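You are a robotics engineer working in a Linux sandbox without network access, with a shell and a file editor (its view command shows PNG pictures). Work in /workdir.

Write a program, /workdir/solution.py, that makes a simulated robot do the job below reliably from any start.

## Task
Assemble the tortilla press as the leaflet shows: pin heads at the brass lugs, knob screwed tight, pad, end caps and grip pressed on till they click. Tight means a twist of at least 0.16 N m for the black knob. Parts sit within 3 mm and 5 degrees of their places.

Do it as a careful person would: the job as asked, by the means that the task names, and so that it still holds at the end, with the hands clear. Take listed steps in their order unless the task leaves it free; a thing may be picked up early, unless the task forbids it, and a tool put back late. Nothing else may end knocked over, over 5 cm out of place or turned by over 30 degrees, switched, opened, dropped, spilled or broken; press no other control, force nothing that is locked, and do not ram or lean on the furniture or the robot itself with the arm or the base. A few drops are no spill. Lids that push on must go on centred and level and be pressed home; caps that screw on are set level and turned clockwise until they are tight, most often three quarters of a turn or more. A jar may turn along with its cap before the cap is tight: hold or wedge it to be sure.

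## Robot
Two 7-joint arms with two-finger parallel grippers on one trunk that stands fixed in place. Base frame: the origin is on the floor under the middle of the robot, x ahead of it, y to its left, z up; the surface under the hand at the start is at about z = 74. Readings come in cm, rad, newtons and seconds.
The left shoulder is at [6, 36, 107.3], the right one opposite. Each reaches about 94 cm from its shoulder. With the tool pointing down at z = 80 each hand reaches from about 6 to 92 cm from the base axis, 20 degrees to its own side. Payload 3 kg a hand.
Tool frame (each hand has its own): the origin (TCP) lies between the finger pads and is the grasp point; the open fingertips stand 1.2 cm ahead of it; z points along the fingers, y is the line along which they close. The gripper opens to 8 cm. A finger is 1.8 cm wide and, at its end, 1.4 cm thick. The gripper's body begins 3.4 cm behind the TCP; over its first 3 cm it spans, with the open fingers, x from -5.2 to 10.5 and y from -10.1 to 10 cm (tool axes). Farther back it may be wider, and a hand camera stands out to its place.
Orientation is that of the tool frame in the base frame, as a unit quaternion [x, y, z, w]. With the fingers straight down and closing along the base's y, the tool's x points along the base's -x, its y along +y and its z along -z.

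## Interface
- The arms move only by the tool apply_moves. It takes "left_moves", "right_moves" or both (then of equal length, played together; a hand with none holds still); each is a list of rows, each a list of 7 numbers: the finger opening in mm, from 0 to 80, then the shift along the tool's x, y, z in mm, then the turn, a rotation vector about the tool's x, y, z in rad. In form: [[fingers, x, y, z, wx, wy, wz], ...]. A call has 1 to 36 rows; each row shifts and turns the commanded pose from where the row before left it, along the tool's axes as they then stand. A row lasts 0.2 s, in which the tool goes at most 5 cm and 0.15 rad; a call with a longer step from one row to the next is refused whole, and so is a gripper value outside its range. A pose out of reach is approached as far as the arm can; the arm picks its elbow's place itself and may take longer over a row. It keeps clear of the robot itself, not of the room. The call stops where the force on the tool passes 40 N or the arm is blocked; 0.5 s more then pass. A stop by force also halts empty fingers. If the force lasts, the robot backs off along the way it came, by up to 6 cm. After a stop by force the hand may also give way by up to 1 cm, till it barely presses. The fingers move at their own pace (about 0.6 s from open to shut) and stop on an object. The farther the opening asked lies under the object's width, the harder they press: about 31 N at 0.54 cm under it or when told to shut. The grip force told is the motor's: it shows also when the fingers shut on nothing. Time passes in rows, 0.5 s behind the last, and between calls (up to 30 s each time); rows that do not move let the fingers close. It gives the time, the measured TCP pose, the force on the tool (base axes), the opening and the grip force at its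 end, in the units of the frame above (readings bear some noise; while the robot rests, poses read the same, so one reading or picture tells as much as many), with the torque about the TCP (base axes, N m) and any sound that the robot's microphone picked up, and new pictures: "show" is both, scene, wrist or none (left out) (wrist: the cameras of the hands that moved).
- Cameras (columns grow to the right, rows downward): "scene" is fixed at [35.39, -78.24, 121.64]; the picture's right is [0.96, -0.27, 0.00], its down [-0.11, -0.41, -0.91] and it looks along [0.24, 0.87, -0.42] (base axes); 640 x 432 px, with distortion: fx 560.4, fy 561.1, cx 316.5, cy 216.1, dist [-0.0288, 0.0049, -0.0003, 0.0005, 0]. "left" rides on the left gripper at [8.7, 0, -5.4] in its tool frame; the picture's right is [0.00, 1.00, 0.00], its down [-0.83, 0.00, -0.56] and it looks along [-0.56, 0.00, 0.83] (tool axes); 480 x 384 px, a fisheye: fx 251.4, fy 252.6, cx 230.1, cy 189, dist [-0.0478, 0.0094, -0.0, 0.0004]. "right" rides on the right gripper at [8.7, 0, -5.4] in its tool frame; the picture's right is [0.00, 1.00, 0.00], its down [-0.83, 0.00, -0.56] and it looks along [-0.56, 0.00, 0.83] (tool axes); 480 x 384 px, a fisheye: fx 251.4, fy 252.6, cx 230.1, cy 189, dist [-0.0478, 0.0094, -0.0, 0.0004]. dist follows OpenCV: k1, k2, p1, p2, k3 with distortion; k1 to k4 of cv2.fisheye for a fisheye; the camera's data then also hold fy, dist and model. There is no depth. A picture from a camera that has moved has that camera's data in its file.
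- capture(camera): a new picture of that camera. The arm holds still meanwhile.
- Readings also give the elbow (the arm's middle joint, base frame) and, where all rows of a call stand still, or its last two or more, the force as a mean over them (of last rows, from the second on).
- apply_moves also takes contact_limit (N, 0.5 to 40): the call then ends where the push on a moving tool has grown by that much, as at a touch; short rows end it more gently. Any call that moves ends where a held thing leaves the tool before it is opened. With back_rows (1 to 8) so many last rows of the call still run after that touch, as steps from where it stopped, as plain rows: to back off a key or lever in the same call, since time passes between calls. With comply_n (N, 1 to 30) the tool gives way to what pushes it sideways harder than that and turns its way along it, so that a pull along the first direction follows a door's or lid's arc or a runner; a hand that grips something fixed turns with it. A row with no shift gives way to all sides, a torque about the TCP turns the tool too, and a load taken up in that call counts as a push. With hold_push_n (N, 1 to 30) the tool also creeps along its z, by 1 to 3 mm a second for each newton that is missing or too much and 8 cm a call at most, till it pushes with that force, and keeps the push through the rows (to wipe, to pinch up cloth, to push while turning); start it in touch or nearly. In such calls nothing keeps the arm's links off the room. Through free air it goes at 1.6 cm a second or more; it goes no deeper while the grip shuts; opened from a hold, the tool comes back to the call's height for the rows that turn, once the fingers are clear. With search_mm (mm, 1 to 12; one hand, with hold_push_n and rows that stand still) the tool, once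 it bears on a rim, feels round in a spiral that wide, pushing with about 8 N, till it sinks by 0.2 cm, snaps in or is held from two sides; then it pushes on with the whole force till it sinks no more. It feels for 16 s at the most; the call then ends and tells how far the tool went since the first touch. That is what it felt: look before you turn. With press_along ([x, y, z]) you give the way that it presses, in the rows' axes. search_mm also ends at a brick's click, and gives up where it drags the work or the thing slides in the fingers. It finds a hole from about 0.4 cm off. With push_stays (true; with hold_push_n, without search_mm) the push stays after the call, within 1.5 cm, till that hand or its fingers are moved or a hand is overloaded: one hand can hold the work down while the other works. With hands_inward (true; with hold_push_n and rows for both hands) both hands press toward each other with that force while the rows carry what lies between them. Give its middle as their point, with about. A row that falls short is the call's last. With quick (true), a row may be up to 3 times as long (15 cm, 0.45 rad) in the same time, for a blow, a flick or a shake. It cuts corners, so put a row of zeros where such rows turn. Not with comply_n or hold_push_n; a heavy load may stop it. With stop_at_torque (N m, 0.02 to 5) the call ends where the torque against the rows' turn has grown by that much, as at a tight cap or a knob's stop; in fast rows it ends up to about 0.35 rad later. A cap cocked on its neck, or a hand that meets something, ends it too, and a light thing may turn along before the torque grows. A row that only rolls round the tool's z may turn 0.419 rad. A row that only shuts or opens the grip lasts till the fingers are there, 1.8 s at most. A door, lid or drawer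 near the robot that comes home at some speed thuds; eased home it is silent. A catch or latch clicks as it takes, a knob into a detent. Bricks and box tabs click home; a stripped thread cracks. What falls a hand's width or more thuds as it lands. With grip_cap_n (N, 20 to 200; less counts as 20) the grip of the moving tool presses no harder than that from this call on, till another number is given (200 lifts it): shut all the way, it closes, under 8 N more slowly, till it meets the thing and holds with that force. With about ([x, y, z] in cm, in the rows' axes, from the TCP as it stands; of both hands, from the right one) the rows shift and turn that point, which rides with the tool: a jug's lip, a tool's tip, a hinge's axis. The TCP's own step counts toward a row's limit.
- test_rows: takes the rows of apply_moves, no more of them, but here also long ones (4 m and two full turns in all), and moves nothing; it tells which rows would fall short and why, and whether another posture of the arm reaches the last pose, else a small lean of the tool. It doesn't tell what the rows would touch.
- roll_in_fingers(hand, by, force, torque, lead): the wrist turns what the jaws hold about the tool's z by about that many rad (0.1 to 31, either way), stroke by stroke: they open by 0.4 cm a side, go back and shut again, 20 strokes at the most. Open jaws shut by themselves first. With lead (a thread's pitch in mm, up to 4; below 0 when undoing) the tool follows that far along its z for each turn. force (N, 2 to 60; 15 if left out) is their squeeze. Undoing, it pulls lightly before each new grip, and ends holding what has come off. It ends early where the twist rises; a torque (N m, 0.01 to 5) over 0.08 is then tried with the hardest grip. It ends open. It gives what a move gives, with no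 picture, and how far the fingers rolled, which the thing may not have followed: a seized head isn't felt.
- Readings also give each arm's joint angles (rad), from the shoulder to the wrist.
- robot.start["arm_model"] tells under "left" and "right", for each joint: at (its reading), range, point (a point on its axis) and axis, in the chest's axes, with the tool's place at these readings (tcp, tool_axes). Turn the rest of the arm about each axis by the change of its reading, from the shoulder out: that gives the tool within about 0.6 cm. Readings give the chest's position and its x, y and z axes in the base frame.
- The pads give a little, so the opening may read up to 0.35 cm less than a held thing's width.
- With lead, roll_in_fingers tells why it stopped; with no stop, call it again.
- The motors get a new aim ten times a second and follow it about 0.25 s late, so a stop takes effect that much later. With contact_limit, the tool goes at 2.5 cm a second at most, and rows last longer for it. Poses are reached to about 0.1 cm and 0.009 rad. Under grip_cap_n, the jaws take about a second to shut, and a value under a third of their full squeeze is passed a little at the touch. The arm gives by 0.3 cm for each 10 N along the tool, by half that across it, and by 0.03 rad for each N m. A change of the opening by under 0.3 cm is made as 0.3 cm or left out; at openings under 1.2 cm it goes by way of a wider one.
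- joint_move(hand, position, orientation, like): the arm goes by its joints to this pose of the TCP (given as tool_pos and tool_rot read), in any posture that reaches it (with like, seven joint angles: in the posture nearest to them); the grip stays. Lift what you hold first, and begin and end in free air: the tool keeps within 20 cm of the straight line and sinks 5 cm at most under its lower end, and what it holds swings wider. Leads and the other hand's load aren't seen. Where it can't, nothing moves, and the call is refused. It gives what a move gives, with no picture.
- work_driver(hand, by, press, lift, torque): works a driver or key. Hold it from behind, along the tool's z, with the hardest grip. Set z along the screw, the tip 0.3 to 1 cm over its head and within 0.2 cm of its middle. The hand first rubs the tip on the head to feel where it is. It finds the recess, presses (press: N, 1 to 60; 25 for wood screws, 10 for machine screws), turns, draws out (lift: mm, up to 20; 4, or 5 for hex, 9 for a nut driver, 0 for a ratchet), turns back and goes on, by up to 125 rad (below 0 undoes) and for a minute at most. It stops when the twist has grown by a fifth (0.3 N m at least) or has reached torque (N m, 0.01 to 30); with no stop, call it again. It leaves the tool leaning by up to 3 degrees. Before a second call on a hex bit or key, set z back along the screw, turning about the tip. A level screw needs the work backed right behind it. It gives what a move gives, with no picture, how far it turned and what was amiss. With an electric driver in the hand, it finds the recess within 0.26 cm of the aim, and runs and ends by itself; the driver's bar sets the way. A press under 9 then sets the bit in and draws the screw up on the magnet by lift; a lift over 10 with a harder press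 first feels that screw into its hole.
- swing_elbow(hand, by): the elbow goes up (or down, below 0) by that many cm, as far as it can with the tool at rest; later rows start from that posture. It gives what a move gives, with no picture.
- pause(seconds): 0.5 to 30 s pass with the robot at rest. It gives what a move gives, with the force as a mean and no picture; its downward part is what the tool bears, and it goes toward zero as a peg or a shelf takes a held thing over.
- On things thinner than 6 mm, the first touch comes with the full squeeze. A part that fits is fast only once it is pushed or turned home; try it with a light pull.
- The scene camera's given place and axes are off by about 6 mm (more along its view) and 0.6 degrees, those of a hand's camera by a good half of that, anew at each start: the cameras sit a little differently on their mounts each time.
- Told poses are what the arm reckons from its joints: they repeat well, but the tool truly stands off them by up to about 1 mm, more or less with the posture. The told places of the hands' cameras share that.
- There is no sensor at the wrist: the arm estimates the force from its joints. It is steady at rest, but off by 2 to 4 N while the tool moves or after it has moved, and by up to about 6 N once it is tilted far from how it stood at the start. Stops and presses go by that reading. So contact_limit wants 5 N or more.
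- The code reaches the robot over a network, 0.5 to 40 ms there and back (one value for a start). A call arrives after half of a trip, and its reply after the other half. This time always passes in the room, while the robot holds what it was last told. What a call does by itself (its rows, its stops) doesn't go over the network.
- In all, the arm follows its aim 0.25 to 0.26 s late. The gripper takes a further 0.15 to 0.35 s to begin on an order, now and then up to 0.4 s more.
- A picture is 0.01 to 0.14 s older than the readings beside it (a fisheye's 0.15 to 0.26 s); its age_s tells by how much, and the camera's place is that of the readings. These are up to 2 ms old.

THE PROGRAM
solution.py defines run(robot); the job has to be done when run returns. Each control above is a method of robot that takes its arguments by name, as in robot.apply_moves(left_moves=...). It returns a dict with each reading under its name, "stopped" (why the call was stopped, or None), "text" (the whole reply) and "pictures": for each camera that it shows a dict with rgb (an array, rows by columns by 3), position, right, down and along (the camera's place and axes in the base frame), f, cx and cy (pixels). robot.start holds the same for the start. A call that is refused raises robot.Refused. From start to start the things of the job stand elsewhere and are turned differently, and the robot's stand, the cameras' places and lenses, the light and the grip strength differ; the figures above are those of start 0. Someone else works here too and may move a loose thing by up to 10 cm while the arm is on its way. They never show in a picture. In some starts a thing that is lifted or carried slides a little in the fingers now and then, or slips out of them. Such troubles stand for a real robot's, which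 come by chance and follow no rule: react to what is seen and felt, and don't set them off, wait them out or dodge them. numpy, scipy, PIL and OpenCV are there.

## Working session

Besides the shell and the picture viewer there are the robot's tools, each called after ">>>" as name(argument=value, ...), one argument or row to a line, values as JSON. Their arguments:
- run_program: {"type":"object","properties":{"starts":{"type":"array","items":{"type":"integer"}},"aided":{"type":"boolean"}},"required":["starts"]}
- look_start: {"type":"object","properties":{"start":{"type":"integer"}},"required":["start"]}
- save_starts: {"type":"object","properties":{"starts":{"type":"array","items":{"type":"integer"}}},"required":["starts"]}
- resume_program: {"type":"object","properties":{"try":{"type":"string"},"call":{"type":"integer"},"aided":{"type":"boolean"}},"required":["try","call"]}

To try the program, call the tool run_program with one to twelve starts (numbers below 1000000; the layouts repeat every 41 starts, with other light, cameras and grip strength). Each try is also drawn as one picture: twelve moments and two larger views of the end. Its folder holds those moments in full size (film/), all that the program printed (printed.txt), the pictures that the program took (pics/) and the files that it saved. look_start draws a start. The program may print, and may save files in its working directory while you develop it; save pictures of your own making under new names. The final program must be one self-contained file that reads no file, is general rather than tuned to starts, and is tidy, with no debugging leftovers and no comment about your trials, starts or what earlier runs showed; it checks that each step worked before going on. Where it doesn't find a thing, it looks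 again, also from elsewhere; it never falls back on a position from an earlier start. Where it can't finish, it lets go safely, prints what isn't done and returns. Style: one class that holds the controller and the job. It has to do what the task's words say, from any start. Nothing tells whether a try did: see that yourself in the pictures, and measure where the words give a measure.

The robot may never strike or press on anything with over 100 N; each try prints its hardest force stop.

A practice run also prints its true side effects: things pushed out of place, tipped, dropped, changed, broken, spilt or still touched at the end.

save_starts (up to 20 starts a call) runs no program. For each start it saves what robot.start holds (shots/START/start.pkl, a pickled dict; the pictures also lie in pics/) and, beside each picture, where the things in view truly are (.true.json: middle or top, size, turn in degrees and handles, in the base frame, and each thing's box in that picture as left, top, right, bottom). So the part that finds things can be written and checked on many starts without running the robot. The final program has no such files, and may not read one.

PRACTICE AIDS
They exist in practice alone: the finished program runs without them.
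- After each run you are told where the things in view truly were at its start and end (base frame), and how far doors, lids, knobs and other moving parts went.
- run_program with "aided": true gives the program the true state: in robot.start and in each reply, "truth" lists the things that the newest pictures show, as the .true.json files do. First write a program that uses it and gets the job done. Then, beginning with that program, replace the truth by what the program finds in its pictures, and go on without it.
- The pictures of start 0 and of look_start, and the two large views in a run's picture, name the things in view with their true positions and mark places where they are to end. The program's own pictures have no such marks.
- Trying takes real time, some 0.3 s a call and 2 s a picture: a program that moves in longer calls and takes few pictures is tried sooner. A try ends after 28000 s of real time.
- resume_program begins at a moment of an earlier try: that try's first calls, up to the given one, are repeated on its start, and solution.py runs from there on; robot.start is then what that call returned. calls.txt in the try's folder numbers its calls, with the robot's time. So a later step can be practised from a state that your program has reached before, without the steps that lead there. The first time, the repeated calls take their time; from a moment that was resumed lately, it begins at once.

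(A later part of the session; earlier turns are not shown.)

>>> run_program(
  starts=[834,835,836,837,840,842,847,855,856,858,849,850],
  aided=true,
)

```text
start 834: the program ran to its end; ended at 1330 s after 641 calls; force stops 0; side effects: none; picture: runs/043_start834/film.png
truly, at the start (base frame, cm): press base middle [68.2, 5.4, 79.3], turned -89.0 degrees; press lid middle [73.6, 34.7, 76.9], turned -158.0 degrees; press lever middle [67.1, -30.1, 76.2], turned -89.0 degrees; steel pin middle [53.9, -16.0, 77.0], turned -179.0 degrees; steel pin middle [60.4, -15.9, 77.0], turned -179.0 degrees; white pad middle [50.0, 22.8, 76.3], turned -108.0 degrees; black knob middle [56.8, 44.6, 76.8], turned 50.0 degrees; wooden grip middle [73.8, -23.0, 76.7], turned -89.0 degrees; black end cap middle [69.4, -9.7, 76.2], turned 90.0 degrees; black end cap middle [75.4, -15.1, 76.2], turned 90.0 degrees; bamboo prep board middle [66.2, 5.4, 75.5], turned -89.0 degrees
truly, at the end (base frame, cm): press base middle [58.1, 1.1, 79.3], turned -46.0 degrees; press lid middle [56.9, 0.0, 79.3], turned -46.0 degrees; press lever middle [58.1, 1.1, 82.0], turned -46.0 degrees; steel pin middle [50.5, -6.1, 79.1], turned -136.0 degrees; steel pin middle [65.6, 8.4, 81.9], turned -136.0 degrees; white pad middle [57.7, 0.7, 80.2], turned 133.0 degrees; black knob middle [60.2, -4.1, 80.0], turned -16.0 degrees; wooden grip middle [49.7, -7.0, 81.9], turned -46.0 degrees; black end cap middle [48.4, -3.9, 79.1], turned -136.0 degrees; black end cap middle [63.5, 10.6, 81.9], turned 44.0 degrees
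The press is assembled.
setbacks: ["the pad didn't go home"]

start 835: the program ran to its end; ended at 1249 s after 582 calls; force stops 0; side effects: none; picture: runs/043_start835/film.png
truly, at the start (base frame, cm): press base middle [73.0, 15.9, 79.3], turned -177.0 degrees; press lid middle [73.0, 44.3, 76.9], turned 7.0 degrees; press lever middle [70.1, -23.1, 76.2], turned -90.0 degrees; steel pin middle [57.1, -8.8, 77.0], turned 180.0 degrees; steel pin middle [63.6, -8.9, 77.0], turned 180.0 degrees; white pad middle [55.1, 32.1, 76.3], turned -47.0 degrees; black knob middle [52.7, 44.6, 76.8], turned -147.0 degrees; wooden grip middle [76.9, -16.2, 76.7], turned -90.0 degrees; black end cap middle [72.7, -2.8, 76.2], turned 89.0 degrees; black end cap middle [78.7, -8.3, 76.2], turned 89.0 degrees; bamboo prep board middle [69.8, 12.4, 75.5], turned -90.0 degrees
truly, at the end (base frame, cm): press base middle [63.0, 11.8, 79.3], turned -118.0 degrees; press lid middle [61.8, 12.5, 79.3], turned -118.0 degrees; press lever middle [63.0, 11.8, 82.0], turned -118.0 degrees; steel pin middle [53.9, 16.7, 79.1], turned 152.0 degrees; steel pin middle [72.3, 7.0, 81.9], turned 152.0 degrees; white pad middle [62.7, 12.0, 80.2], turned 63.0 degrees; black knob middle [58.9, 8.1, 80.0], turned 167.0 degrees; wooden grip middle [52.7, 17.2, 81.9], turned -118.0 degrees; black end cap middle [73.7, 9.6, 81.9], turned 151.0 degrees; black end cap middle [55.3, 19.4, 79.1], turned 152.0 degrees
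The press is assembled.
setbacks: []

start 836: the program ran to its end; ended at 1164 s after 544 calls; force stops 0; side effects: none; picture: runs/043_start836/film.png
truly, at the start (base frame, cm): press base middle [55.3, -2.9, 79.3], turned -174.0 degrees; press lid middle [57.4, 23.7, 76.9], turned -68.0 degrees; press lever middle [52.3, -43.4, 76.2], turned -89.0 degrees; steel pin middle [38.9, -29.4, 77.0], turned -179.0 degrees; steel pin middle [45.4, -29.3, 77.0], turned -179.0 degrees; white pad middle [33.6, 1.6, 76.3], turned 67.0 degrees; black knob middle [41.2, 28.4, 76.8], turned 78.0 degrees; wooden grip middle [58.9, -36.2, 76.7], turned -89.0 degrees; black end cap middle [54.3, -22.9, 76.2], turned 90.0 degrees; black end cap middle [60.5, -28.3, 76.2], turned 90.0 degrees; bamboo prep board middle [51.0, -7.9, 75.5], turned -89.0 degrees; leaflet middle [86.5, -0.2, 87.3], turned -100.0 degrees
truly, at the end (base frame, cm): press base middle [55.4, -3.5, 79.3], turned -175.0 degrees; press lid middle [55.3, -1.9, 79.3], turned -175.0 degrees; press lever middle [55.4, -3.5, 82.0], turned -175.0 degrees; steel pin middle [54.5, 6.9, 79.1], turned 95.0 degrees; steel pin middle [56.5, -13.9, 81.9], turned 95.0 degrees; white pad middle [55.4, -2.9, 80.2], turned 6.0 degrees; black knob middle [50.1, -1.9, 80.0], turned 89.0 degrees; wooden grip middle [54.3, 8.1, 81.9], turned -175.0 degrees; black end cap middle [57.5, 7.2, 79.1], turned 95.0 degrees; black end cap middle [59.5, -13.6, 81.9], turned -75.0 degrees; bamboo prep board middle [51.0, -7.9, 75.5], turned -89.0 degrees
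The press is assembled.
setbacks: []

start 837: the program ran to its end; ended at 1250 s after 593 calls; force stops 0; side effects: none; picture: runs/043_start837/film.png
truly, at the start (base frame, cm): press base middle [67.6, 5.1, 79.3], turned -90.0 degrees; press lid middle [74.1, 30.2, 76.9], turned -75.0 degrees; press lever middle [66.0, -30.4, 76.2], turned -90.0 degrees; steel pin middle [53.0, -16.1, 77.0], turned 180.0 degrees; steel pin middle [59.5, -16.1, 77.0], turned 180.0 degrees; white pad middle [50.1, 25.8, 76.3], turned 58.0 degrees; black knob middle [49.9, 39.3, 76.8], turned -172.0 degrees; wooden grip middle [72.8, -23.4, 76.7], turned -90.0 degrees; black end cap middle [68.6, -10.0, 76.2], turned 89.0 degrees; black end cap middle [74.6, -15.5, 76.2], turned 89.0 degrees; bamboo prep board middle [65.6, 5.1, 75.5], turned -90.0 degrees
truly, at the end (base frame, cm): press base middle [58.2, 2.3, 79.3], turned -47.0 degrees; press lid middle [57.1, 1.4, 79.3], turned -47.0 degrees; press lever middle [58.2, 2.3, 82.0], turned -47.0 degrees; steel pin middle [50.5, -4.7, 79.1], turned -137.0 degrees; steel pin middle [65.7, 9.5, 81.9], turned -137.0 degrees; white pad middle [57.8, 2.1, 80.2], turned -48.0 degrees; black knob middle [60.3, -2.8, 80.0], turned 140.0 degrees; wooden grip middle [49.7, -5.6, 81.9], turned -47.0 degrees; black end cap middle [48.5, -2.5, 79.1], turned -137.0 degrees; black end cap middle [63.7, 11.7, 81.9], turned -137.0 degrees
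The press is assembled.
setbacks: []

start 840: the program ran to its end; ended at 1719 s after 817 calls; force stops 0; side effects: none; picture: runs/043_start840/film.png
truly, at the start (base frame, cm): press base middle [79.5, 0.6, 79.3], turned 88.0 degrees; press lid middle [78.5, 32.4, 76.9], turned -167.0 degrees; press lever middle [70.7, -32.0, 76.2], turned -92.0 degrees; steel pin middle [58.2, -17.3, 77.0], turned 178.0 degrees; steel pin middle [64.7, -17.6, 77.0], turned 178.0 degrees; white pad middle [53.0, 17.7, 75.1], turned 3.0 degrees; black knob middle [55.7, 28.1, 76.8], turned -170.0 degrees; wooden grip middle [77.7, -25.3, 76.7], turned -92.0 degrees; black end cap middle [74.0, -11.7, 76.2], turned 87.0 degrees; black end cap middle [79.8, -17.4, 76.2], turned 87.0 degrees; bamboo prep board middle [71.5, 3.5, 75.5], turned -92.0 degrees
truly, at the end (base frame, cm): press base middle [55.7, 0.3, 79.3], turned -5.0 degrees; press lid middle [55.6, -1.2, 79.3], turned -5.0 degrees; press lever middle [55.7, 0.3, 82.0], turned -5.0 degrees; steel pin middle [56.6, 10.7, 81.9], turned -95.0 degrees; steel pin middle [54.7, -10.0, 79.1], turned -95.0 degrees; white pad middle [55.6, -0.2, 80.2], turned -5.0 degrees; black knob middle [60.7, -2.1, 80.0], turned -154.0 degrees; wooden grip middle [54.7, -11.3, 81.9], turned -5.0 degrees; black end cap middle [51.7, -9.8, 79.1], turned -95.0 degrees; black end cap middle [53.6, 11.0, 81.9], turned -100.0 degrees
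The press is assembled.
setbacks: ["the pad didn't go home"]

start 842: the program ran to its end; ended at 1559 s after 762 calls; force stops 0; side effects: none; picture: runs/043_start842/film.png
truly, at the start (base frame, cm): press base middle [73.8, -5.9, 79.3], turned 79.0 degrees; press lid middle [62.7, 22.6, 76.9], turned 83.0 degrees; press lever middle [66.0, -39.9, 76.2], turned -90.0 degrees; steel pin middle [52.8, -25.7, 77.0], turned -180.0 degrees; steel pin middle [59.3, -25.6, 77.0], turned -180.0 degrees; white pad middle [50.8, 6.7, 76.3], turned 176.0 degrees; black knob middle [47.7, 36.2, 76.8], turned 50.0 degrees; wooden grip middle [72.7, -32.8, 76.7], turned -90.0 degrees; black end cap middle [68.4, -19.4, 76.2], turned 90.0 degrees; black end cap middle [74.4, -24.9, 76.2], turned 90.0 degrees; bamboo prep board middle [65.3, -4.4, 75.5], turned -90.0 degrees
truly, at the end (base frame, cm): press base middle [56.6, -5.2, 79.3], turned 141.0 degrees; press lid middle [57.6, -4.0, 79.3], turned 141.0 degrees; press lever middle [56.6, -5.2, 82.0], turned 140.0 degrees; steel pin middle [50.0, -13.3, 81.9], turned 51.0 degrees; steel pin middle [63.3, 2.8, 79.1], turned 51.0 degrees; white pad middle [57.0, -4.8, 80.2], turned 142.0 degrees; black knob middle [53.9, -0.3, 80.0], turned 16.0 degrees; wooden grip middle [64.0, 3.8, 81.9], turned 140.0 degrees; black end cap middle [65.6, 0.9, 79.1], turned -129.0 degrees; black end cap middle [52.3, -15.2, 81.9], turned 37.0 degrees
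The press is assembled.
setbacks: ["the press isn't where it was", "the lever didn't go home"]

start 847: the program ran to its end; ended at 1233 s after 572 calls; force stops 0; side effects: none; picture: runs/043_start847/film.png
truly, at the start (base frame, cm): press base middle [62.5, -3.0, 79.3], turned -90.0 degrees; press lid middle [65.2, 29.0, 76.9], turned -167.0 degrees; press lever middle [61.0, -38.5, 76.2], turned -90.0 degrees; steel pin middle [47.9, -24.3, 77.0], turned -180.0 degrees; steel pin middle [54.4, -24.3, 77.0], turned -180.0 degrees; white pad middle [46.6, 17.8, 76.3], turned 168.0 degrees; black knob middle [46.3, 36.6, 76.8], turned 55.0 degrees; wooden grip middle [67.7, -31.5, 76.7], turned -90.0 degrees; black end cap middle [63.5, -18.1, 76.2], turned 89.0 degrees; black end cap middle [69.5, -23.6, 76.2], turned 89.0 degrees; bamboo prep board middle [60.5, -3.0, 75.5], turned -90.0 degrees; leaflet middle [96.3, 2.2, 87.3], turned -82.0 degrees
truly, at the end (base frame, cm): press base middle [53.0, 3.9, 79.3], turned -45.0 degrees; press lid middle [51.8, 2.9, 79.3], turned -44.0 degrees; press lever middle [53.0, 3.9, 82.0], turned -45.0 degrees; steel pin middle [45.6, -3.4, 79.1], turned -135.0 degrees; steel pin middle [60.3, 11.4, 81.9], turned -135.0 degrees; white pad middle [52.5, 3.6, 80.2], turned 135.0 degrees; black knob middle [55.2, -1.1, 80.0], turned 9.0 degrees; wooden grip middle [44.7, -4.3, 81.9], turned -45.0 degrees; black end cap middle [43.4, -1.3, 79.1], turned -135.0 degrees; black end cap middle [58.2, 13.5, 81.9], turned -135.0 degrees
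The press is assembled.
setbacks: ["the pad didn't go home"]

start 855: the program ran to its end; ended at 1172 s after 559 calls; force stops 0; side effects: none; picture: runs/043_start855/film.png
truly, at the start (base frame, cm): press base middle [69.1, -8.7, 79.3], turned -89.0 degrees; press lid middle [72.9, 15.0, 76.9], turned -171.0 degrees; press lever middle [68.4, -44.2, 76.2], turned -89.0 degrees; steel pin middle [55.0, -30.3, 77.0], turned -179.0 degrees; steel pin middle [61.5, -30.1, 77.0], turned -179.0 degrees; white pad middle [49.9, 10.6, 76.3], turned -25.0 degrees; black knob middle [53.7, 36.3, 75.5], turned -161.0 degrees; wooden grip middle [75.0, -37.0, 76.7], turned -89.0 degrees; black end cap middle [70.5, -23.7, 76.2], turned 91.0 degrees; black end cap middle [76.6, -29.1, 76.2], turned 91.0 degrees; bamboo prep board middle [67.1, -8.7, 75.5], turned -89.0 degrees
truly, at the end (base frame, cm): press base middle [61.6, -10.3, 79.3], turned -58.0 degrees; press lid middle [60.3, -11.1, 79.3], turned -58.0 degrees; press lever middle [61.6, -10.3, 82.0], turned -58.0 degrees; steel pin middle [52.7, -15.8, 79.1], turned -148.0 degrees; steel pin middle [70.4, -4.7, 81.9], turned -148.0 degrees; white pad middle [61.1, -10.6, 80.2], turned -57.0 degrees; black knob middle [62.6, -15.8, 80.0], turned 171.0 degrees; wooden grip middle [51.7, -16.5, 81.9], turned -58.0 degrees; black end cap middle [51.1, -13.3, 79.1], turned -148.0 degrees; black end cap middle [68.8, -2.2, 81.9], turned -150.0 degrees
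The press is assembled.
setbacks: []

start 856: the program ran to its end; ended at 1386 s after 674 calls; force stops 0; side effects: none; picture: runs/043_start856/film.png
truly, at the start (base frame, cm): press base middle [58.0, 1.5, 79.3], turned -99.0 degrees; press lid middle [74.3, 24.8, 76.9], turned 79.0 degrees; press lever middle [66.7, -32.0, 76.2], turned -90.0 degrees; steel pin middle [53.6, -17.8, 77.0], turned -180.0 degrees; steel pin middle [60.1, -17.7, 77.0], turned -180.0 degrees; white pad middle [50.3, 15.1, 76.3], turned -160.0 degrees; black knob middle [57.5, 31.8, 76.8], turned -20.0 degrees; wooden grip middle [73.5, -24.9, 76.7], turned -90.0 degrees; black end cap middle [69.2, -11.6, 76.2], turned 91.0 degrees; black end cap middle [75.2, -17.0, 76.2], turned 91.0 degrees; bamboo prep board middle [66.1, 3.5, 75.5], turned -90.0 degrees
truly, at the end (base frame, cm): press base middle [57.7, 1.9, 79.3], turned -128.0 degrees; press lid middle [56.5, 2.8, 79.3], turned -128.0 degrees; press lever middle [57.6, 1.8, 82.0], turned -128.0 degrees; steel pin middle [49.5, 8.4, 79.1], turned 142.0 degrees; steel pin middle [65.9, -4.5, 81.9], turned 142.0 degrees; white pad middle [57.3, 2.2, 80.2], turned -128.0 degrees; black knob middle [52.9, -1.0, 80.0], turned -61.0 degrees; wooden grip middle [48.4, 9.0, 81.9], turned -128.0 degrees; black end cap middle [51.3, 10.7, 79.1], turned 142.0 degrees; black end cap middle [67.8, -2.1, 81.9], turned -38.0 degrees
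The press is assembled.
setbacks: []

start 858: the program ran to its end; ended at 1108 s after 528 calls; force stops 0; side effects: none; picture: runs/043_start858/film.png
truly, at the start (base frame, cm): press base middle [58.7, -6.3, 79.3], turned -89.0 degrees; press lid middle [63.6, 22.1, 76.9], turned 60.0 degrees; press lever middle [57.7, -41.8, 76.2], turned -89.0 degrees; steel pin middle [44.5, -27.8, 77.0], turned -179.0 degrees; steel pin middle [51.0, -27.7, 77.0], turned -179.0 degrees; white pad middle [43.8, -2.9, 76.3], turned 119.0 degrees; black knob middle [42.4, 27.3, 76.8], turned 28.0 degrees; wooden grip middle [64.4, -34.8, 76.7], turned -89.0 degrees; black end cap middle [59.9, -21.4, 76.2], turned 90.0 degrees; black end cap middle [66.0, -26.8, 76.2], turned 90.0 degrees; bamboo prep board middle [56.7, -6.4, 75.5], turned -89.0 degrees
truly, at the end (base frame, cm): press base middle [57.1, -5.2, 79.3], turned -29.0 degrees; press lid middle [56.4, -6.6, 79.3], turned -29.0 degrees; press lever middle [57.1, -5.2, 82.0], turned -29.0 degrees; steel pin middle [62.1, 4.0, 81.9], turned -119.0 degrees; steel pin middle [52.0, -14.4, 79.1], turned -119.0 degrees; white pad middle [56.9, -5.8, 80.2], turned 150.0 degrees; black knob middle [60.7, -9.6, 80.0], turned 8.0 degrees; wooden grip middle [51.5, -15.4, 81.9], turned -29.0 degrees; black end cap middle [49.3, -12.9, 79.1], turned 61.0 degrees; black end cap middle [59.5, 5.4, 81.9], turned -122.0 degrees
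The press is assembled.
setbacks: []

start 849: the program ran to its end; ended at 1297 s after 620 calls; force stops 0; side effects: none; picture: runs/043_start849/film.png
truly, at the start (base frame, cm): press base middle [55.5, -0.1, 79.3], turned 102.0 degrees; press lid middle [67.5, 24.6, 76.9], turned 60.0 degrees; press lever middle [60.9, -34.8, 76.2], turned -90.0 degrees; steel pin middle [47.7, -20.7, 77.0], turned -180.0 degrees; steel pin middle [54.2, -20.6, 77.0], turned -180.0 degrees; white pad middle [43.5, 17.1, 76.3], turned 116.0 degrees; black knob middle [42.8, 41.4, 76.8], turned 104.0 degrees; wooden grip middle [67.6, -27.8, 76.7], turned -90.0 degrees; black end cap middle [63.3, -14.4, 76.2], turned 91.0 degrees; black end cap middle [69.3, -19.9, 76.2], turned 91.0 degrees; bamboo prep board middle [60.2, 0.7, 75.5], turned -90.0 degrees
truly, at the end (base frame, cm): press base middle [53.4, -5.6, 79.3], turned 136.0 degrees; press lid middle [54.4, -4.4, 79.3], turned 136.0 degrees; press lever middle [53.4, -5.6, 82.0], turned 136.0 degrees; steel pin middle [60.7, 1.9, 79.1], turned 46.0 degrees; steel pin middle [46.2, -13.2, 81.9], turned 46.0 degrees; white pad middle [53.7, -5.1, 80.2], turned 135.0 degrees; black knob middle [51.0, -0.5, 80.0], turned 10.0 degrees; wooden grip middle [61.4, 2.8, 81.9], turned 136.0 degrees; black end cap middle [62.9, -0.2, 79.1], turned 46.0 degrees; black end cap middle [48.4, -15.3, 81.9], turned 45.0 degrees
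The press is assembled.
setbacks: ['a part slipped out of the fingers', "the knob isn't on its seat"]

start 850: the program ran to its end; ended at 1500 s after 722 calls; force stops 0; side effects: none; picture: runs/043_start850/film.png
truly, at the start (base frame, cm): press base middle [52.7, 6.7, 79.3], turned 94.0 degrees; press lid middle [63.4, 37.0, 76.9], turned -13.0 degrees; press lever middle [57.5, -29.6, 76.2], turned -89.0 degrees; steel pin middle [44.1, -15.6, 77.0], turned -179.0 degrees; steel pin middle [50.6, -15.5, 77.0], turned -179.0 degrees; white pad middle [40.8, 19.7, 76.3], turned 118.0 degrees; black knob middle [41.8, 44.5, 76.8], turned 99.0 degrees; wooden grip middle [64.1, -22.5, 76.7], turned -89.0 degrees; black end cap middle [59.5, -9.2, 76.2], turned 91.0 degrees; black end cap middle [65.6, -14.5, 76.2], turned 91.0 degrees; bamboo prep board middle [56.2, 5.9, 75.5], turned -89.0 degrees
truly, at the end (base frame, cm): press base middle [47.8, 5.7, 79.3], turned -14.0 degrees; press lid middle [47.5, 4.1, 79.3], turned -14.0 degrees; press lever middle [47.8, 5.7, 82.0], turned -14.0 degrees; steel pin middle [45.2, -4.5, 79.1], turned -104.0 degrees; steel pin middle [50.4, 15.8, 81.9], turned -104.0 degrees; white pad middle [47.7, 5.0, 80.2], turned 165.0 degrees; black knob middle [52.4, 2.3, 80.0], turned 22.0 degrees; wooden grip middle [44.9, -5.6, 81.9], turned -14.0 degrees; black end cap middle [42.3, -3.7, 79.1], turned 76.0 degrees; black end cap middle [47.4, 16.5, 81.9], turned -105.0 degrees
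The press is assembled.
setbacks: ['the cap keeps missing its pin', "the pad didn't go home"]
```

```bash
cd /workdir && ls && cat mk.sh && wc -l src/*.py && for s in 834 840 847 850; do echo == $s; cat runs/043_start$s/log.txt | tail -60; done | cut -c1-200 | head -250
```

```text
dev
lg
m0.png
m1.png
mk.sh
pics
py
runs
shots
solution.py
solution_040_clean.py
src
src_033
src_035
src_037
src_038
src_038pre
src_040
src_043
start0
tab.py
#!/bin/bash
# ./mk.sh        -> clean solution.py ;  ./mk.sh dev [tail] -> with recorder ; always refreshes dev/sol.py for offline use
cd /workdir
cat src/*.py > dev/sol.py
if [ "$1" = dev ]; then cat dev/sol.py dev/tail.py ${2:+dev/$2.py} > solution.py; elif [ "$1" = clean ]; then cp dev/sol.py solution.py; fi
  269 src/a_geometry.py
  299 src/b_seeing.py
  250 src/c_planning.py
  768 src/d_job.py
 1586 total
== 834
 > locate grip @565
  .567 l joint t 1194 elbow [ -8.  24. 134.] q3 0.42 at [ 36.01  39.03 103.  ] F [-1.5, -0.3, 0.4] op 7.99
  .570 r joint t 1199 elbow [ 31. -31. 128.] q3 0.01 at [ 73.6  -23.01  88.55] F [1.6, 0.1, 0.0] op 7.99
  .574 r joint t 1207 elbow [ 31. -32. 128.] q3 0.05 at [ 73.69 -23.01  88.52] F [0.7, 1.2, -1.0] op 7.99
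  find grip v099 | share 0.81 at [ 73.68 -22.92  76.7 ] h 1 up 1.00 err [-0.    0.08 -0.  ] dyaw -0.4 tilt 90
 > pick right grip @576
  .578 r joint t 1218 elbow [ 31. -31. 127.] q3 -0.02 at [ 74.19 -22.97  88.53] F [2.3, 1.6, 0.3] op 4.1
  track grip ['v100'] share 0.87 err [ 0.03  0.12 -0.  ] dyaw -0.3 tilt 90
  .582 r apply {'contact_limit': 9} at [ 74.2  -22.85  76.97] F [1.5, 0.3, 0.0] op 4.1
  fingers r 0.0 2.57
 > line_up grip @584
  .586 r joint t 1230 elbow [ 16. -27. 137.] q3 -0.05 at [45.89 -3.58 90.03] F [4.1, 1.7, -2.3] op 2.57
  hold v101 share 0.61 [-0.02  0.   -0.04  0.38 -0.28 -0.12] err [ 0.03  0.13 -0.05] dyaw -0.3 tilt 90
  measure lever ['v101'] share 0.70 misfit [-0.14  0.05 -0.   -0.   -0.   -0.25] err [-0.11  0.04  0.  ] dyaw -0.3 tilt 90
  press ['v101'] share 0.52 at [57.63  0.7 ] 43.9 err [ 0.03 -0.    0.01] dyaw -0.1 tilt 0
  .590 r apply {'contact_limit': 9} at [ 45.7  -10.63  82.25] F [1.2, 0.9, -0.1] op 2.57
  hold v102 share 0.62 [-0.04  0.01 -0.05  0.67 -0.6  -0.1 ] err [0.07 0.07 0.02] dyaw -0.2 tilt 90
  measure lever ['v101', 'v102'] share 0.72 misfit [-0.13  0.05 -0.   -0.   -0.   -0.25] err [-0.1   0.05  0.  ] dyaw -0.3 tilt 90
  press ['v101', 'v102'] share 0.52 at [57.63  0.7 ] 43.9 err [0.03 0.   0.01] dyaw -0.1 tilt 0
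 > press_grip grip @592
  > slide_in grip @593
   short_by 4.34
   .594 r apply {'contact_limit': 6} at [47.26 -9.22 82.15] F [2.5, 1.1, -0.6] op 2.57
   .595 r apply {'contact_limit': 6} at [48.34 -8.06 82.15] F [2.7, -0.1, -0.4] op 2.57
   .596 r apply {'contact_limit': 6} at [49.49 -7.07 82.19] F [2.4, -0.4, 0.1] op 2.57
  short_by -0.07
  .598 l joint t 1253 elbow [ 28.  27. 129.] q3 0.03 at [67.27  9.92 88.54] F [-1.2, 0.1, 0.5] op 1.48
  .600 l apply {'contact_limit': 6} at [66.63  9.37 81.39] F [1.0, 3.8, -0.4] op 1.48
  short_by -0.10
  .601 r apply {'contact_limit': 40} at [49.55 -7.02 82.16] F [-8.0, -8.5, 2.5] op 2.57
  .602 r apply {'contact_limit': 40} at [49.74 -6.72 82.14] F [-17.8, -15.9, 3.8] op 2.57 heard: snap
 fingers r 3.3 3.28
 .605 r apply {'contact_limit': 7} at [50.17 -6.41 85.77] F [2.6, -0.1, -0.9] op 3.28
 > inspect grip @605
  .607 l joint t 1273 elbow [ -8.  24. 134.] q3 0.41 at [ 36.01  38.99 103.01] F [-1.7, -0.4, -0.2] op 1.48
  .610 r joint t 1278 elbow [ 20. -27. 135.] q3 0.04 at [53.56 -3.29 91.47] F [1.8, 1.1, -1.0] op 7.99
  .614 r joint t 1286 elbow [ 20. -26. 135.] q3 -0.06 at [53.53 -3.25 91.44] F [1.8, 0.2, -0.3] op 7.99
  measure lid ['v103', 'v104'] share 0.64 misfit [-0.1   0.   -0.   -0.   -0.    0.03] err [-0.04  0.02  0.  ] dyaw -0.0 tilt 0
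  measure lever ['v103', 'v104'] share 0.69 misfit [ 0.12  0.08 -0.    0.   -0.   -0.47] err [-0.04  0.08  0.  ] dyaw -0.5 tilt 90
  press ['v103', 'v104'] share 0.55 at [58.03  1.15] 44.0 err [-0.07  0.05  0.01] dyaw -0.0 tilt 0
  measure grip ['v103', 'v104'] share 0.71 misfit [-0.01 -0.03  0.    0.57  0.    0.32] err [0.03 0.15 0.1 ] dyaw -0.2 tilt 90
 > set_right lever @616
  .618 r joint t 1293 elbow [ 21. -26. 134.] q3 0.06 at [53.69 -2.86 89.93] F [0.9, 0.5, 0.0] op 4.0
  press ['v105'] share 0.61 at [58.05  1.2 ] 43.9 err [-0.05  0.1   0.01] dyaw -0.1 tilt 0
  measure lever ['v105'] share 0.70 misfit [-0.01  0.06  0.   -0.    0.   -0.31] err [-0.1   0.04  0.  ] dyaw -0.5 tilt 90
  .622 r apply {'contact_limit': 9} at [53.77 -2.97 82.49] F [2.9, 1.7, 0.0] op 4.0
  fingers r 0.0 1.57
  .624 r apply {'contact_limit': 9} at [53.75 -2.96 82.49] F [1.6, -0.1, 2.8] op 1.57
  fingers r 2.5 2.47
  .626 r apply {'contact_limit': 7} at [53.72 -2.94 85.93] F [2.3, 1.1, 0.2] op 2.47
 > inspect lever @626
  .628 r joint t 1308 elbow [ -8. -24. 134.] q3 0.41 at [ 35.92 -39.03 103.01] F [1.2, 0.8, -0.5] op 2.47
  .631 l joint t 1313 elbow [ 25.  26. 132.] q3 0.02 at [61.83  4.76 91.37] F [-1.2, 0.5, 0.7] op 7.99
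  .635 l joint t 1320 elbow [ 27.  29. 132.] q3 0.38 at [61.81  4.8  91.42] F [-1.4, 1.0, -0.2] op 7.99
  measure lid ['v106', 'v107'] share 0.64 misfit [-0.13 -0.02 -0.    0.    0.    0.09] err [-0.03 -0.02  0.  ] dyaw -0.2 tilt 0
  press ['v106', 'v107'] share 0.64 at [58.05  1.14] 43.7 err [-0.05  0.04  0.01] dyaw -0.3 tilt 0
  measure lever ['v106', 'v107'] share 0.69 misfit [-0.03 -0.01 -0.    0.   -0.    0.06] err [-0.06  0.01  0.  ] dyaw -0.2 tilt 90
> withdraw @637
 .639 l joint t 1328 elbow [ -8.  24. 134.] q3 0.41 at [ 35.99  38.96 103.  ] F [-1.3, 1.0, 0.1] op 7.99
calls 641 views 107 clock 1330.3 real 1590
== 840
 > locate grip @736
  .738 l joint t 1580 elbow [ -8.  24. 134.] q3 0.41 at [ 35.97  38.97 102.95] F [0.8, -0.9, -1.4] op 7.99
  .741 r joint t 1585 elbow [ 33. -32. 125.] q3 0.02 at [ 77.61 -25.19  88.45] F [-1.0, 0.4, 0.3] op 7.99
  .745 r joint t 1593 elbow [ 33. -32. 125.] q3 0.04 at [ 77.63 -25.24  88.48] F [-1.0, 0.3, -0.6] op 7.99
  find grip v125 | share 0.81 at [ 77.58 -25.33  76.7 ] h -2 up 1.00 err [-0.   -0.03 -0.  ] dyaw 0.0 tilt 90
 > pick right grip @747
  .749 r joint t 1604 elbow [ 34. -32. 125.] q3 -0.01 at [ 78.04 -25.3   88.52] F [0.0, 0.3, 0.2] op 4.1
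  track grip ['v126'] share 0.84 err [ 0.05 -0.01 -0.  ] dyaw -0.1 tilt 90
  .753 r apply {'contact_limit': 9} at [ 78.11 -25.32  76.96] F [-1.0, 1.8, 0.6] op 4.1
  fingers r 0.0 2.57
 > line_up grip @755
  .757 r joint t 1616 elbow [ 17. -30. 138.] q3 0.04 at [ 49.59 -11.27  90.07] F [-0.4, -1.2, 0.2] op 2.57
  hold v127 share 0.62 [-0.04 -0.    0.01  0.18 -0.2  -0.2 ] err [-0.03  0.09 -0.07] dyaw 0.0 tilt 90
  measure lever ['v127'] share 0.70 misfit [-0.23  0.05 -0.   -0.   -0.   -0.23] err [-0.04 -0.1  -0.  ] dyaw -0.3 tilt 90
  press ['v127'] share 0.60 at [55.63 -0.28] 84.9 err [-0.07  0.02  0.  ] dyaw -0.1 tilt 0
  .761 r apply {'contact_limit': 9} at [ 54.09 -16.81  82.31] F [-0.9, 1.2, 1.2] op 2.57
  hold v128 share 0.66 [-0.06  0.01  0.02  0.17 -0.29 -0.25] err [-0.06  0.07 -0.1 ] dyaw 0.1 tilt 90
  measure lever ['v127', 'v128'] share 0.69 misfit [-0.21  0.05 -0.   -0.   -0.   -0.22] err [-0.03 -0.08 -0.  ] dyaw -0.3 tilt 90
  press ['v127', 'v128'] share 0.60 at [55.64 -0.28] 84.9 err [-0.06  0.02  0.  ] dyaw -0.1 tilt 0
 > press_grip grip @767
  > slide_in grip @769
   short_by 4.34
   .770 r apply {'contact_limit': 6} at [ 54.31 -14.63  82.23] F [-2.2, 1.4, 0.0] op 2.57
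   .771 r apply {'contact_limit': 6} at [ 54.48 -13.19  82.25] F [-1.1, 0.9, -1.0] op 2.57
   .772 r apply {'contact_limit': 6} at [ 54.51 -11.54  82.23] F [-0.5, 0.3, -0.6] op 2.57
  short_by -0.10
  .774 l joint t 1642 elbow [ 22.  29. 135.] q3 0.02 at [56.85 12.98 88.51] F [1.1, -0.3, -0.6] op 1.54
  .776 l apply {'contact_limit': 6} at [56.74 12.14 81.37] F [0.9, 1.6, -1.1] op 1.54 stopped in row 27 (left hand): the force on the tool changed by as much as was asked; the commanded pose now lies 
  short_by -0.15
  .777 r apply {'contact_limit': 40} at [ 54.66 -11.4   82.16] F [-1.4, -10.5, 0.7] op 2.57
  .778 r apply {'contact_limit': 40} at [ 54.53 -11.14  82.19] F [-2.4, -16.6, -1.6] op 2.57 heard: snap
 fingers r 3.3 3.27
 .781 r apply {'contact_limit': 7} at [ 54.62 -10.66  85.82] F [-0.1, 1.6, -1.9] op 3.27
 > inspect grip @781
  .783 l joint t 1662 elbow [ -8.  24. 134.] q3 0.42 at [ 36.02  39.   103.01] F [3.5, -0.6, -0.7] op 1.54
  .786 r joint t 1666 elbow [ 21. -27. 135.] q3 0.04 at [55.11 -5.95 91.41] F [0.2, 0.5, -0.4] op 7.99
  .790 r joint t 1674 elbow [ 20. -27. 135.] q3 -0.05 at [55.16 -5.93 91.41] F [0.0, 0.0, 0.3] op 7.99
  measure lid ['v129', 'v130'] share 0.58 misfit [ 0.02  0.04 -0.   -0.    0.    0.32] err [-0.1  -0.07 -0.  ] dyaw 0.2 tilt 0
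  measure lever ['v129', 'v130'] share 0.61 misfit [ 0.13  0.1  -0.   -0.   -0.   -0.61] err [-0.02  0.07 -0.  ] dyaw 0.2 tilt 90
  press ['v129', 'v130'] share 0.59 at [55.67  0.22] 84.9 err [-0.03 -0.08  0.  ] dyaw -0.1 tilt 0
  measure grip ['v129', 'v130'] share 0.67 misfit [ 0.02 -0.05 -0.06  0.33 -0.01  0.22] err [-0.04  0.1   0.04] dyaw 0.5 tilt 90
 > set_right lever @792
  .794 r joint t 1682 elbow [ 21. -27. 135.] q3 0.04 at [54.93 -5.62 89.85] F [0.0, 1.6, 0.5] op 4.0
  press ['v131'] share 0.62 at [55.68  0.27] 84.8 err [-0.02 -0.03  0.  ] dyaw -0.2 tilt 0
  measure lever ['v131'] share 0.66 misfit [-0.12  0.1  -0.   -0.    0.   -0.54] err [-0.03 -0.15 -0.  ] dyaw 0.3 tilt 90
  .798 r apply {'contact_limit': 9} at [55.16 -5.76 82.4 ] F [0.7, 0.7, 0.0] op 4.0
  fingers r 0.0 1.59
  .800 r apply {'contact_limit': 9} at [55.11 -5.76 82.39] F [1.0, -0.5, 0.1] op 1.59
  fingers r 2.5 2.48
  .802 r apply {'contact_limit': 7} at [55.11 -5.7  86.01] F [-0.2, 0.6, -0.6] op 2.48
 > inspect lever @802
  .804 r joint t 1697 elbow [ -8. -24. 134.] q3 0.41 at [ 35.97 -39.04 103.  ] F [-1.5, 1.0, 0.0] op 2.48
  .807 l joint t 1702 elbow [ 21.  27. 135.] q3 0.01 at [56.08  5.35 91.41] F [2.1, -0.1, -0.9] op 7.99
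  .811 l joint t 1709 elbow [ 21.  27. 135.] q3 0.04 at [56.15  5.41 91.37] F [1.8, -0.6, -1.7] op 7.99
  measure lid ['v132', 'v133'] share 0.64 misfit [ 0.01  0.07 -0.   -0.    0.    0.49] err [-0.13 -0.12 -0.  ] dyaw 0.3 tilt 0
  press ['v132', 'v133'] share 0.64 at [55.67  0.18] 84.8 err [-0.03 -0.12  0.  ] dyaw -0.2 tilt 0
  measure lever ['v132', 'v133'] share 0.74 misfit [-0.03 -0.   -0.    0.   -0.   -0.05] err [-0.03 -0.15 -0.  ] dyaw -0.2 tilt 90
> withdraw @813
 .815 l joint t 1717 elbow [ -8.  24. 134.] q3 0.42 at [ 35.96  38.95 102.99] F [1.4, 0.9, -1.4] op 7.99
calls 817 views 133 clock 1719.0 real 2066
== 847
  measure pin ['v092'] share 0.53 misfit [-0.16 -0.01 -0.01  0.   -0.08 -0.25] err [0.03 0.03 0.1 ] dyaw 179.4 tilt 90
  measure cap ['v092'] share 0.73 misfit [ 0.33 -0.04 -0.03 -0.05 -0.04  0.02] err [ 0.09  0.   -0.  ] dyaw -2.3 tilt 90
  .503 r apply {'contact_limit': 6} at [59.78 11.18 82.31] F [0.5, 0.0, 1.6] op 7.96
  .504 r apply {} at [59.78 11.18 82.28] F [0.6, -0.4, 0.9] op 7.28 heard: snap
  fingers r 0.0 7.28
  fingers r 8.2 8.01
  .506 r apply {'contact_limit': 7} at [59.78 11.16 85.71] F [0.7, -0.4, -0.6] op 8.01
 > inspect cap @506
  .508 r joint t 1114 elbow [ -8. -24. 134.] q3 0.41 at [ 35.96 -38.96 103.03] F [1.1, 0.9, 0.8] op 8.01
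  .511 l joint t 1118 elbow [ 21.  27. 135.] q3 0.01 at [56.35  7.16 91.36] F [-0.8, -0.9, 0.1] op 7.98
  .515 l joint t 1126 elbow [ 22.  29. 135.] q3 0.26 at [56.34  7.21 91.4 ] F [-0.9, -3.1, 0.7] op 7.98
  measure lid ['v093', 'v094'] share 0.55 misfit [-0.01  0.04 -0.    0.    0.    0.13] err [-0.04 -0.02 -0.  ] dyaw -0.1 tilt 0
  measure lever ['v093', 'v094'] share 0.58 misfit [-0.13 -0.04 -0.    0.   -0.    0.21] err [ 0.01 -0.09 -0.  ] dyaw 0.0 tilt 90
  press ['v093', 'v094'] share 0.57 at [52.57  3.53] 44.8 err [-0.03  0.03  0.  ] dyaw -0.2 tilt 0
  measure cap ['v093', 'v094'] share 0.66 misfit [ 0.45 -0.01 -0.03 -0.03 -0.04  0.01] err [-0.   -0.09 -0.  ] dyaw 0.8 tilt 90
> do_step 8 grip @517
 > locate grip @517
  .519 l joint t 1134 elbow [ -8.  24. 134.] q3 0.41 at [ 36.03  39.01 103.03] F [0.0, -2.0, 0.1] op 7.98
  .522 r joint t 1139 elbow [ 27. -35. 132.] q3 0.02 at [ 67.8  -31.27  88.49] F [-0.2, 0.1, 1.4] op 8.01
  .526 r joint t 1146 elbow [ 27. -36. 132.] q3 0.15 at [ 67.83 -31.28  88.53] F [0.4, -1.0, -0.4] op 8.01
  find grip v096 | share 0.79 at [ 67.69 -31.47  76.7 ] h 0 up 1.00 err [ 0.01  0.03 -0.  ] dyaw 0.0 tilt 90
 > pick right grip @528
  .530 r joint t 1157 elbow [ 27. -34. 132.] q3 -0.02 at [ 68.21 -31.45  88.49] F [0.1, 0.8, -1.0] op 4.11
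  track grip ['v097'] share 0.82 err [ 0.05  0.04 -0.  ] dyaw 0.0 tilt 90
  .534 r apply {'contact_limit': 9} at [ 68.22 -31.51  76.95] F [-1.6, -0.2, 1.0] op 4.11
  fingers r 0.0 2.55
 > line_up grip @536
  .538 r joint t 1168 elbow [ 14. -27. 138.] q3 -0.09 at [40.94 -0.96 90.03] F [1.4, 0.8, -0.4] op 2.55
  hold v098 share 0.65 [-0.03 -0.03 -0.06  0.32  0.11 -0.12] err [ 0.06  0.09 -0.02] dyaw 0.1 tilt 90
  measure lever ['v098'] share 0.68 misfit [-0.22 -0.01  0.   -0.   -0.    0.04] err [-0.01 -0.05 -0.  ] dyaw -0.2 tilt 90
  press ['v098'] share 0.50 at [52.64  3.61] 44.8 err [0.04 0.11 0.  ] dyaw -0.2 tilt 0
  .542 r apply {'contact_limit': 9} at [40.81 -8.05 82.19] F [0.1, 0.5, 1.9] op 2.55
  hold v099 share 0.60 [-0.05 -0.02 -0.06  0.25 -0.17  0.02] err [ 0.1   0.03 -0.04] dyaw -0.3 tilt 90
  measure lever ['v098', 'v099'] share 0.68 misfit [-0.22  0.   -0.   -0.   -0.    0.  ] err [-0.01 -0.05 -0.  ] dyaw -0.2 tilt 90
  press ['v098', 'v099'] share 0.50 at [52.65  3.6 ] 44.8 err [0.05 0.1  0.  ] dyaw -0.2 tilt 0
 > press_grip grip @544
  > slide_in grip @545
   short_by 4.32
   .546 r apply {'contact_limit': 6} at [42.35 -6.56 82.19] F [-1.5, -1.0, 0.7] op 2.55
   .547 r apply {'contact_limit': 6} at [43.46 -5.42 82.2 ] F [-1.8, -0.8, 0.0] op 2.55
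   .548 r apply {'contact_limit': 6} at [44.61 -4.34 82.21] F [-1.4, -2.2, -0.6] op 2.55
  short_by -0.12
  .550 l joint t 1192 elbow [ 25.  29. 133.] q3 0.03 at [62.12 13.01 88.51] F [0.6, -0.2, -0.4] op 1.48
  .552 l apply {'contact_limit': 6} at [61.49 12.37 81.39] F [1.5, 3.1, -1.0] op 1.51
  short_by -0.11
  .553 r apply {'contact_limit': 40} at [44.64 -4.3  82.16] F [-9.0, -9.3, 0.9] op 2.55
  .554 r apply {'contact_limit': 40} at [44.86 -4.13 82.11] F [-16.4, -17.6, 3.6] op 2.55 heard: snap
 fingers r 3.2 3.25
 .557 r apply {'contact_limit': 7} at [45.21 -3.74 85.83] F [0.8, 0.6, -1.2] op 3.25
 > inspect grip @557
  .559 l joint t 1211 elbow [ -8.  24. 134.] q3 0.41 at [ 35.97  38.99 103.03] F [2.0, -1.2, -1.5] op 1.48
  .562 r joint t 1216 elbow [ 18. -26. 136.] q3 0.05 at [48.61 -0.39 91.37] F [0.0, 0.4, -0.7] op 8.01
  .566 r joint t 1224 elbow [ 17. -25. 136.] q3 -0.14 at [48.57 -0.35 91.37] F [0.7, 0.1, -0.4] op 8.01
  measure lid ['v100', 'v101'] share 0.54 misfit [ 0.    0.01 -0.    0.    0.   -0.17] err [-0.01 -0.   -0.  ] dyaw -1.2 tilt 0
  measure lever ['v100', 'v101'] share 0.66 misfit [ 0.12 -0.04 -0.    0.   -0.   -0.02] err [-0.01  0.11 -0.  ] dyaw -0.0 tilt 90
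  press ['v100', 'v101'] share 0.53 at [52.87  3.96] 45.0 err [-0.13  0.06  0.  ] dyaw 0.0 tilt 0
  measure grip ['v100', 'v101'] share 0.61 misfit [ 0.01  0.04 -0.05  0.17  0.4  -0.05] err [0.04 0.12 0.05] dyaw -0.1 tilt 90
> withdraw @568
 .571 r joint t 1233 elbow [ -8. -24. 134.] q3 0.42 at [ 35.98 -39.02 103.04] F [-0.1, 1.7, -0.5] op 8.01
calls 572 views 101 clock 1233.3 real 1555
== 850
 > locate grip @646
  .648 l joint t 1368 elbow [ -8.  24. 134.] q3 0.41 at [ 36.    39.02 103.01] F [0.2, 0.3, 0.1] op 7.99
  .651 r joint t 1372 elbow [ 25. -32. 133.] q3 0.01 at [ 63.74 -22.49  88.53] F [1.1, -0.7, 0.1] op 7.99
  .655 r joint t 1380 elbow [ 25. -32. 133.] q3 0.04 at [ 63.74 -22.54  88.51] F [1.0, 0.8, 0.3] op 7.99
  find grip v116 | share 0.85 at [ 64.07 -22.53  76.7 ] h 1 up 1.00 err [-0.01 -0.03 -0.  ] dyaw 0.1 tilt 90
 > pick right grip @657
  .659 r joint t 1391 elbow [ 26. -31. 133.] q3 -0.01 at [ 64.57 -22.55  88.47] F [1.6, 1.1, 0.5] op 4.1
  track grip ['v117'] share 0.88 err [ 0.01 -0.05 -0.  ] dyaw -0.1 tilt 90
  .663 r apply {'contact_limit': 9} at [ 64.6  -22.54  77.06] F [1.1, 0.2, 0.6] op 4.1
  fingers r 0.0 2.57
 > line_up grip @665
  .667 r joint t 1402 elbow [ 13. -30. 138.] q3 0.06 at [39.99 -4.74 90.  ] F [2.5, -0.1, -1.0] op 2.57
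  hold v118 share 0.71 [-0.02 -0.01  0.06  0.28 -0.09 -0.2 ] err [ 0.06 -0.01  0.03] dyaw -0.0 tilt 90
  measure lever ['v118'] share 0.69 misfit [-0.22 -0.03 -0.   -0.   -0.    0.1 ] err [-0.03 -0.14  0.  ] dyaw -0.2 tilt 90
  press ['v118'] share 0.57 at [47.7   5.08] 75.7 err [-0.   -0.02  0.01] dyaw -0.3 tilt 0
  .671 r apply {'contact_limit': 9} at [ 43.63 -11.    82.37] F [1.3, 0.5, -1.9] op 2.57
  hold v119 share 0.74 [-0.05  0.    0.07  0.31 -0.29 -0.23] err [0.01 0.08 0.01] dyaw 0.2 tilt 90
  measure lever ['v118', 'v119'] share 0.69 misfit [-0.22 -0.03 -0.   -0.   -0.    0.1 ] err [-0.01 -0.15  0.  ] dyaw -0.3 tilt 90
  press ['v118', 'v119'] share 0.58 at [47.71  5.07] 75.6 err [ 0.01 -0.03  0.01] dyaw -0.4 tilt 0
 > press_grip grip @673
  > slide_in grip @674
   short_by 4.29
   .675 r apply {'contact_limit': 6} at [44.22 -8.89 82.32] F [1.8, -0.7, 0.4] op 2.57
   .676 r apply {'contact_limit': 6} at [44.59 -7.39 82.34] F [1.3, -1.1, 0.3] op 2.57
   .677 r apply {'contact_limit': 6} at [45.01 -5.94 82.28] F [1.2, -0.4, -0.1] op 2.57
  short_by -0.08
  .679 l joint t 1424 elbow [ 18.  32. 138.] q3 0.08 at [51.04 17.99 88.5 ] F [0.0, 0.5, 0.3] op 1.46
  .681 l apply {'contact_limit': 6} at [50.83 17.23 81.43] F [0.0, 1.3, 0.1] op 1.46 stopped in row 27 (left hand): the force on the tool changed by as much as was asked; the commanded pose now lies o
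  short_by -0.11
  .682 r apply {'contact_limit': 40} at [44.99 -5.8  82.24] F [-1.4, -9.2, 0.8] op 2.57
  .683 r apply {'contact_limit': 40} at [45.11 -5.48 82.28] F [-3.8, -17.8, 0.6] op 2.57 heard: snap
 fingers r 3.3 3.27
 .686 r apply {'contact_limit': 7} at [45.16 -5.1  85.95] F [1.6, 0.0, -1.1] op 3.27
 > inspect grip @686
  .688 l joint t 1444 elbow [ -8.  24. 134.] q3 0.41 at [ 36.02  39.02 103.01] F [-0.2, 0.8, 0.2] op 1.46
  .691 r joint t 1448 elbow [ 17. -27. 137.] q3 0.19 at [46.31 -0.42 91.41] F [1.3, -0.1, -0.2] op 7.97
  .695 r joint t 1456 elbow [ 16. -26. 137.] q3 -0.08 at [46.3  -0.44 91.39] F [2.4, 0.4, -0.1] op 7.97
  measure lid ['v120', 'v121'] share 0.62 misfit [-0.13 -0.04 -0.   -0.    0.    0.17] err [-0.03 -0.08 -0.  ] dyaw -0.3 tilt 0
  measure lever ['v120', 'v121'] share 0.66 misfit [ 0.09 -0.12 -0.    0.   -0.    0.65] err [ 0.08 -0.02  0.  ] dyaw 0.1 tilt 90
  press ['v120', 'v121'] share 0.56 at [47.84  5.62] 75.5 err [ 0.04 -0.08  0.01] dyaw -0.5 tilt 0
  measure grip ['v120', 'v121'] share 0.72 misfit [-0.03  0.08 -0.04  0.25 -0.2  -0.25] err [0.01 0.08 0.06] dyaw -0.1 tilt 90
 > set_right lever @697
  .699 r joint t 1463 elbow [ 17. -26. 136.] q3 -0.02 at [46.52 -0.18 89.89] F [1.4, -0.6, -0.6] op 3.97
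  press ['v122'] share 0.61 at [47.87  5.63] 75.5 err [ 0.07 -0.07  0.01] dyaw -0.5 tilt 0
  measure lever ['v122'] share 0.70 misfit [-0.02 -0.07 -0.    0.    0.    0.42] err [ 0.03 -0.12  0.  ] dyaw -0.1 tilt 90
  .703 r apply {'contact_limit': 9} at [46.37 -0.14 82.35] F [1.1, -0.6, 1.0] op 3.97
  fingers r 0.0 1.57
  .705 r apply {'contact_limit': 9} at [46.35 -0.15 82.35] F [0.6, -0.7, 1.0] op 1.57
  fingers r 2.5 2.46
  .707 r apply {'contact_limit': 7} at [46.4  -0.19 85.93] F [1.3, -1.1, -0.3] op 2.46
 > inspect lever @707
  .709 r joint t 1478 elbow [ -8. -24. 134.] q3 0.41 at [ 35.91 -39.03 103.  ] F [2.2, -0.4, -1.5] op 2.46
  .712 l joint t 1483 elbow [ 16.  30. 138.] q3 0.10 at [49.2  10.59 91.39] F [0.7, 0.4, -0.3] op 7.99
  .716 l joint t 1491 elbow [ 16.  30. 138.] q3 0.10 at [49.19 10.63 91.39] F [-0.6, 0.4, -0.7] op 7.99
  measure lid ['v123', 'v124'] share 0.55 misfit [-0.09 -0.05 -0.    0.    0.   -0.65] err [-0.05 -0.04  0.  ] dyaw -1.0 tilt 0
  press ['v123', 'v124'] share 0.60 at [47.82  5.63] 75.6 err [ 0.02 -0.07  0.01] dyaw -0.4 tilt 0
  measure lever ['v123', 'v124'] share 0.72 misfit [-0.02 -0.   -0.    0.   -0.   -0.08] err [ 0.02 -0.09  0.  ] dyaw -0.5 tilt 90
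> withdraw @718
 .720 l joint t 1498 elbow [ -8.  24. 134.] q3 0.41 at [ 36.01  39.05 102.99] F [-0.6, 0.5, 0.1] op 7.99
calls 722 views 124 clock 1500.4 real 1789
```

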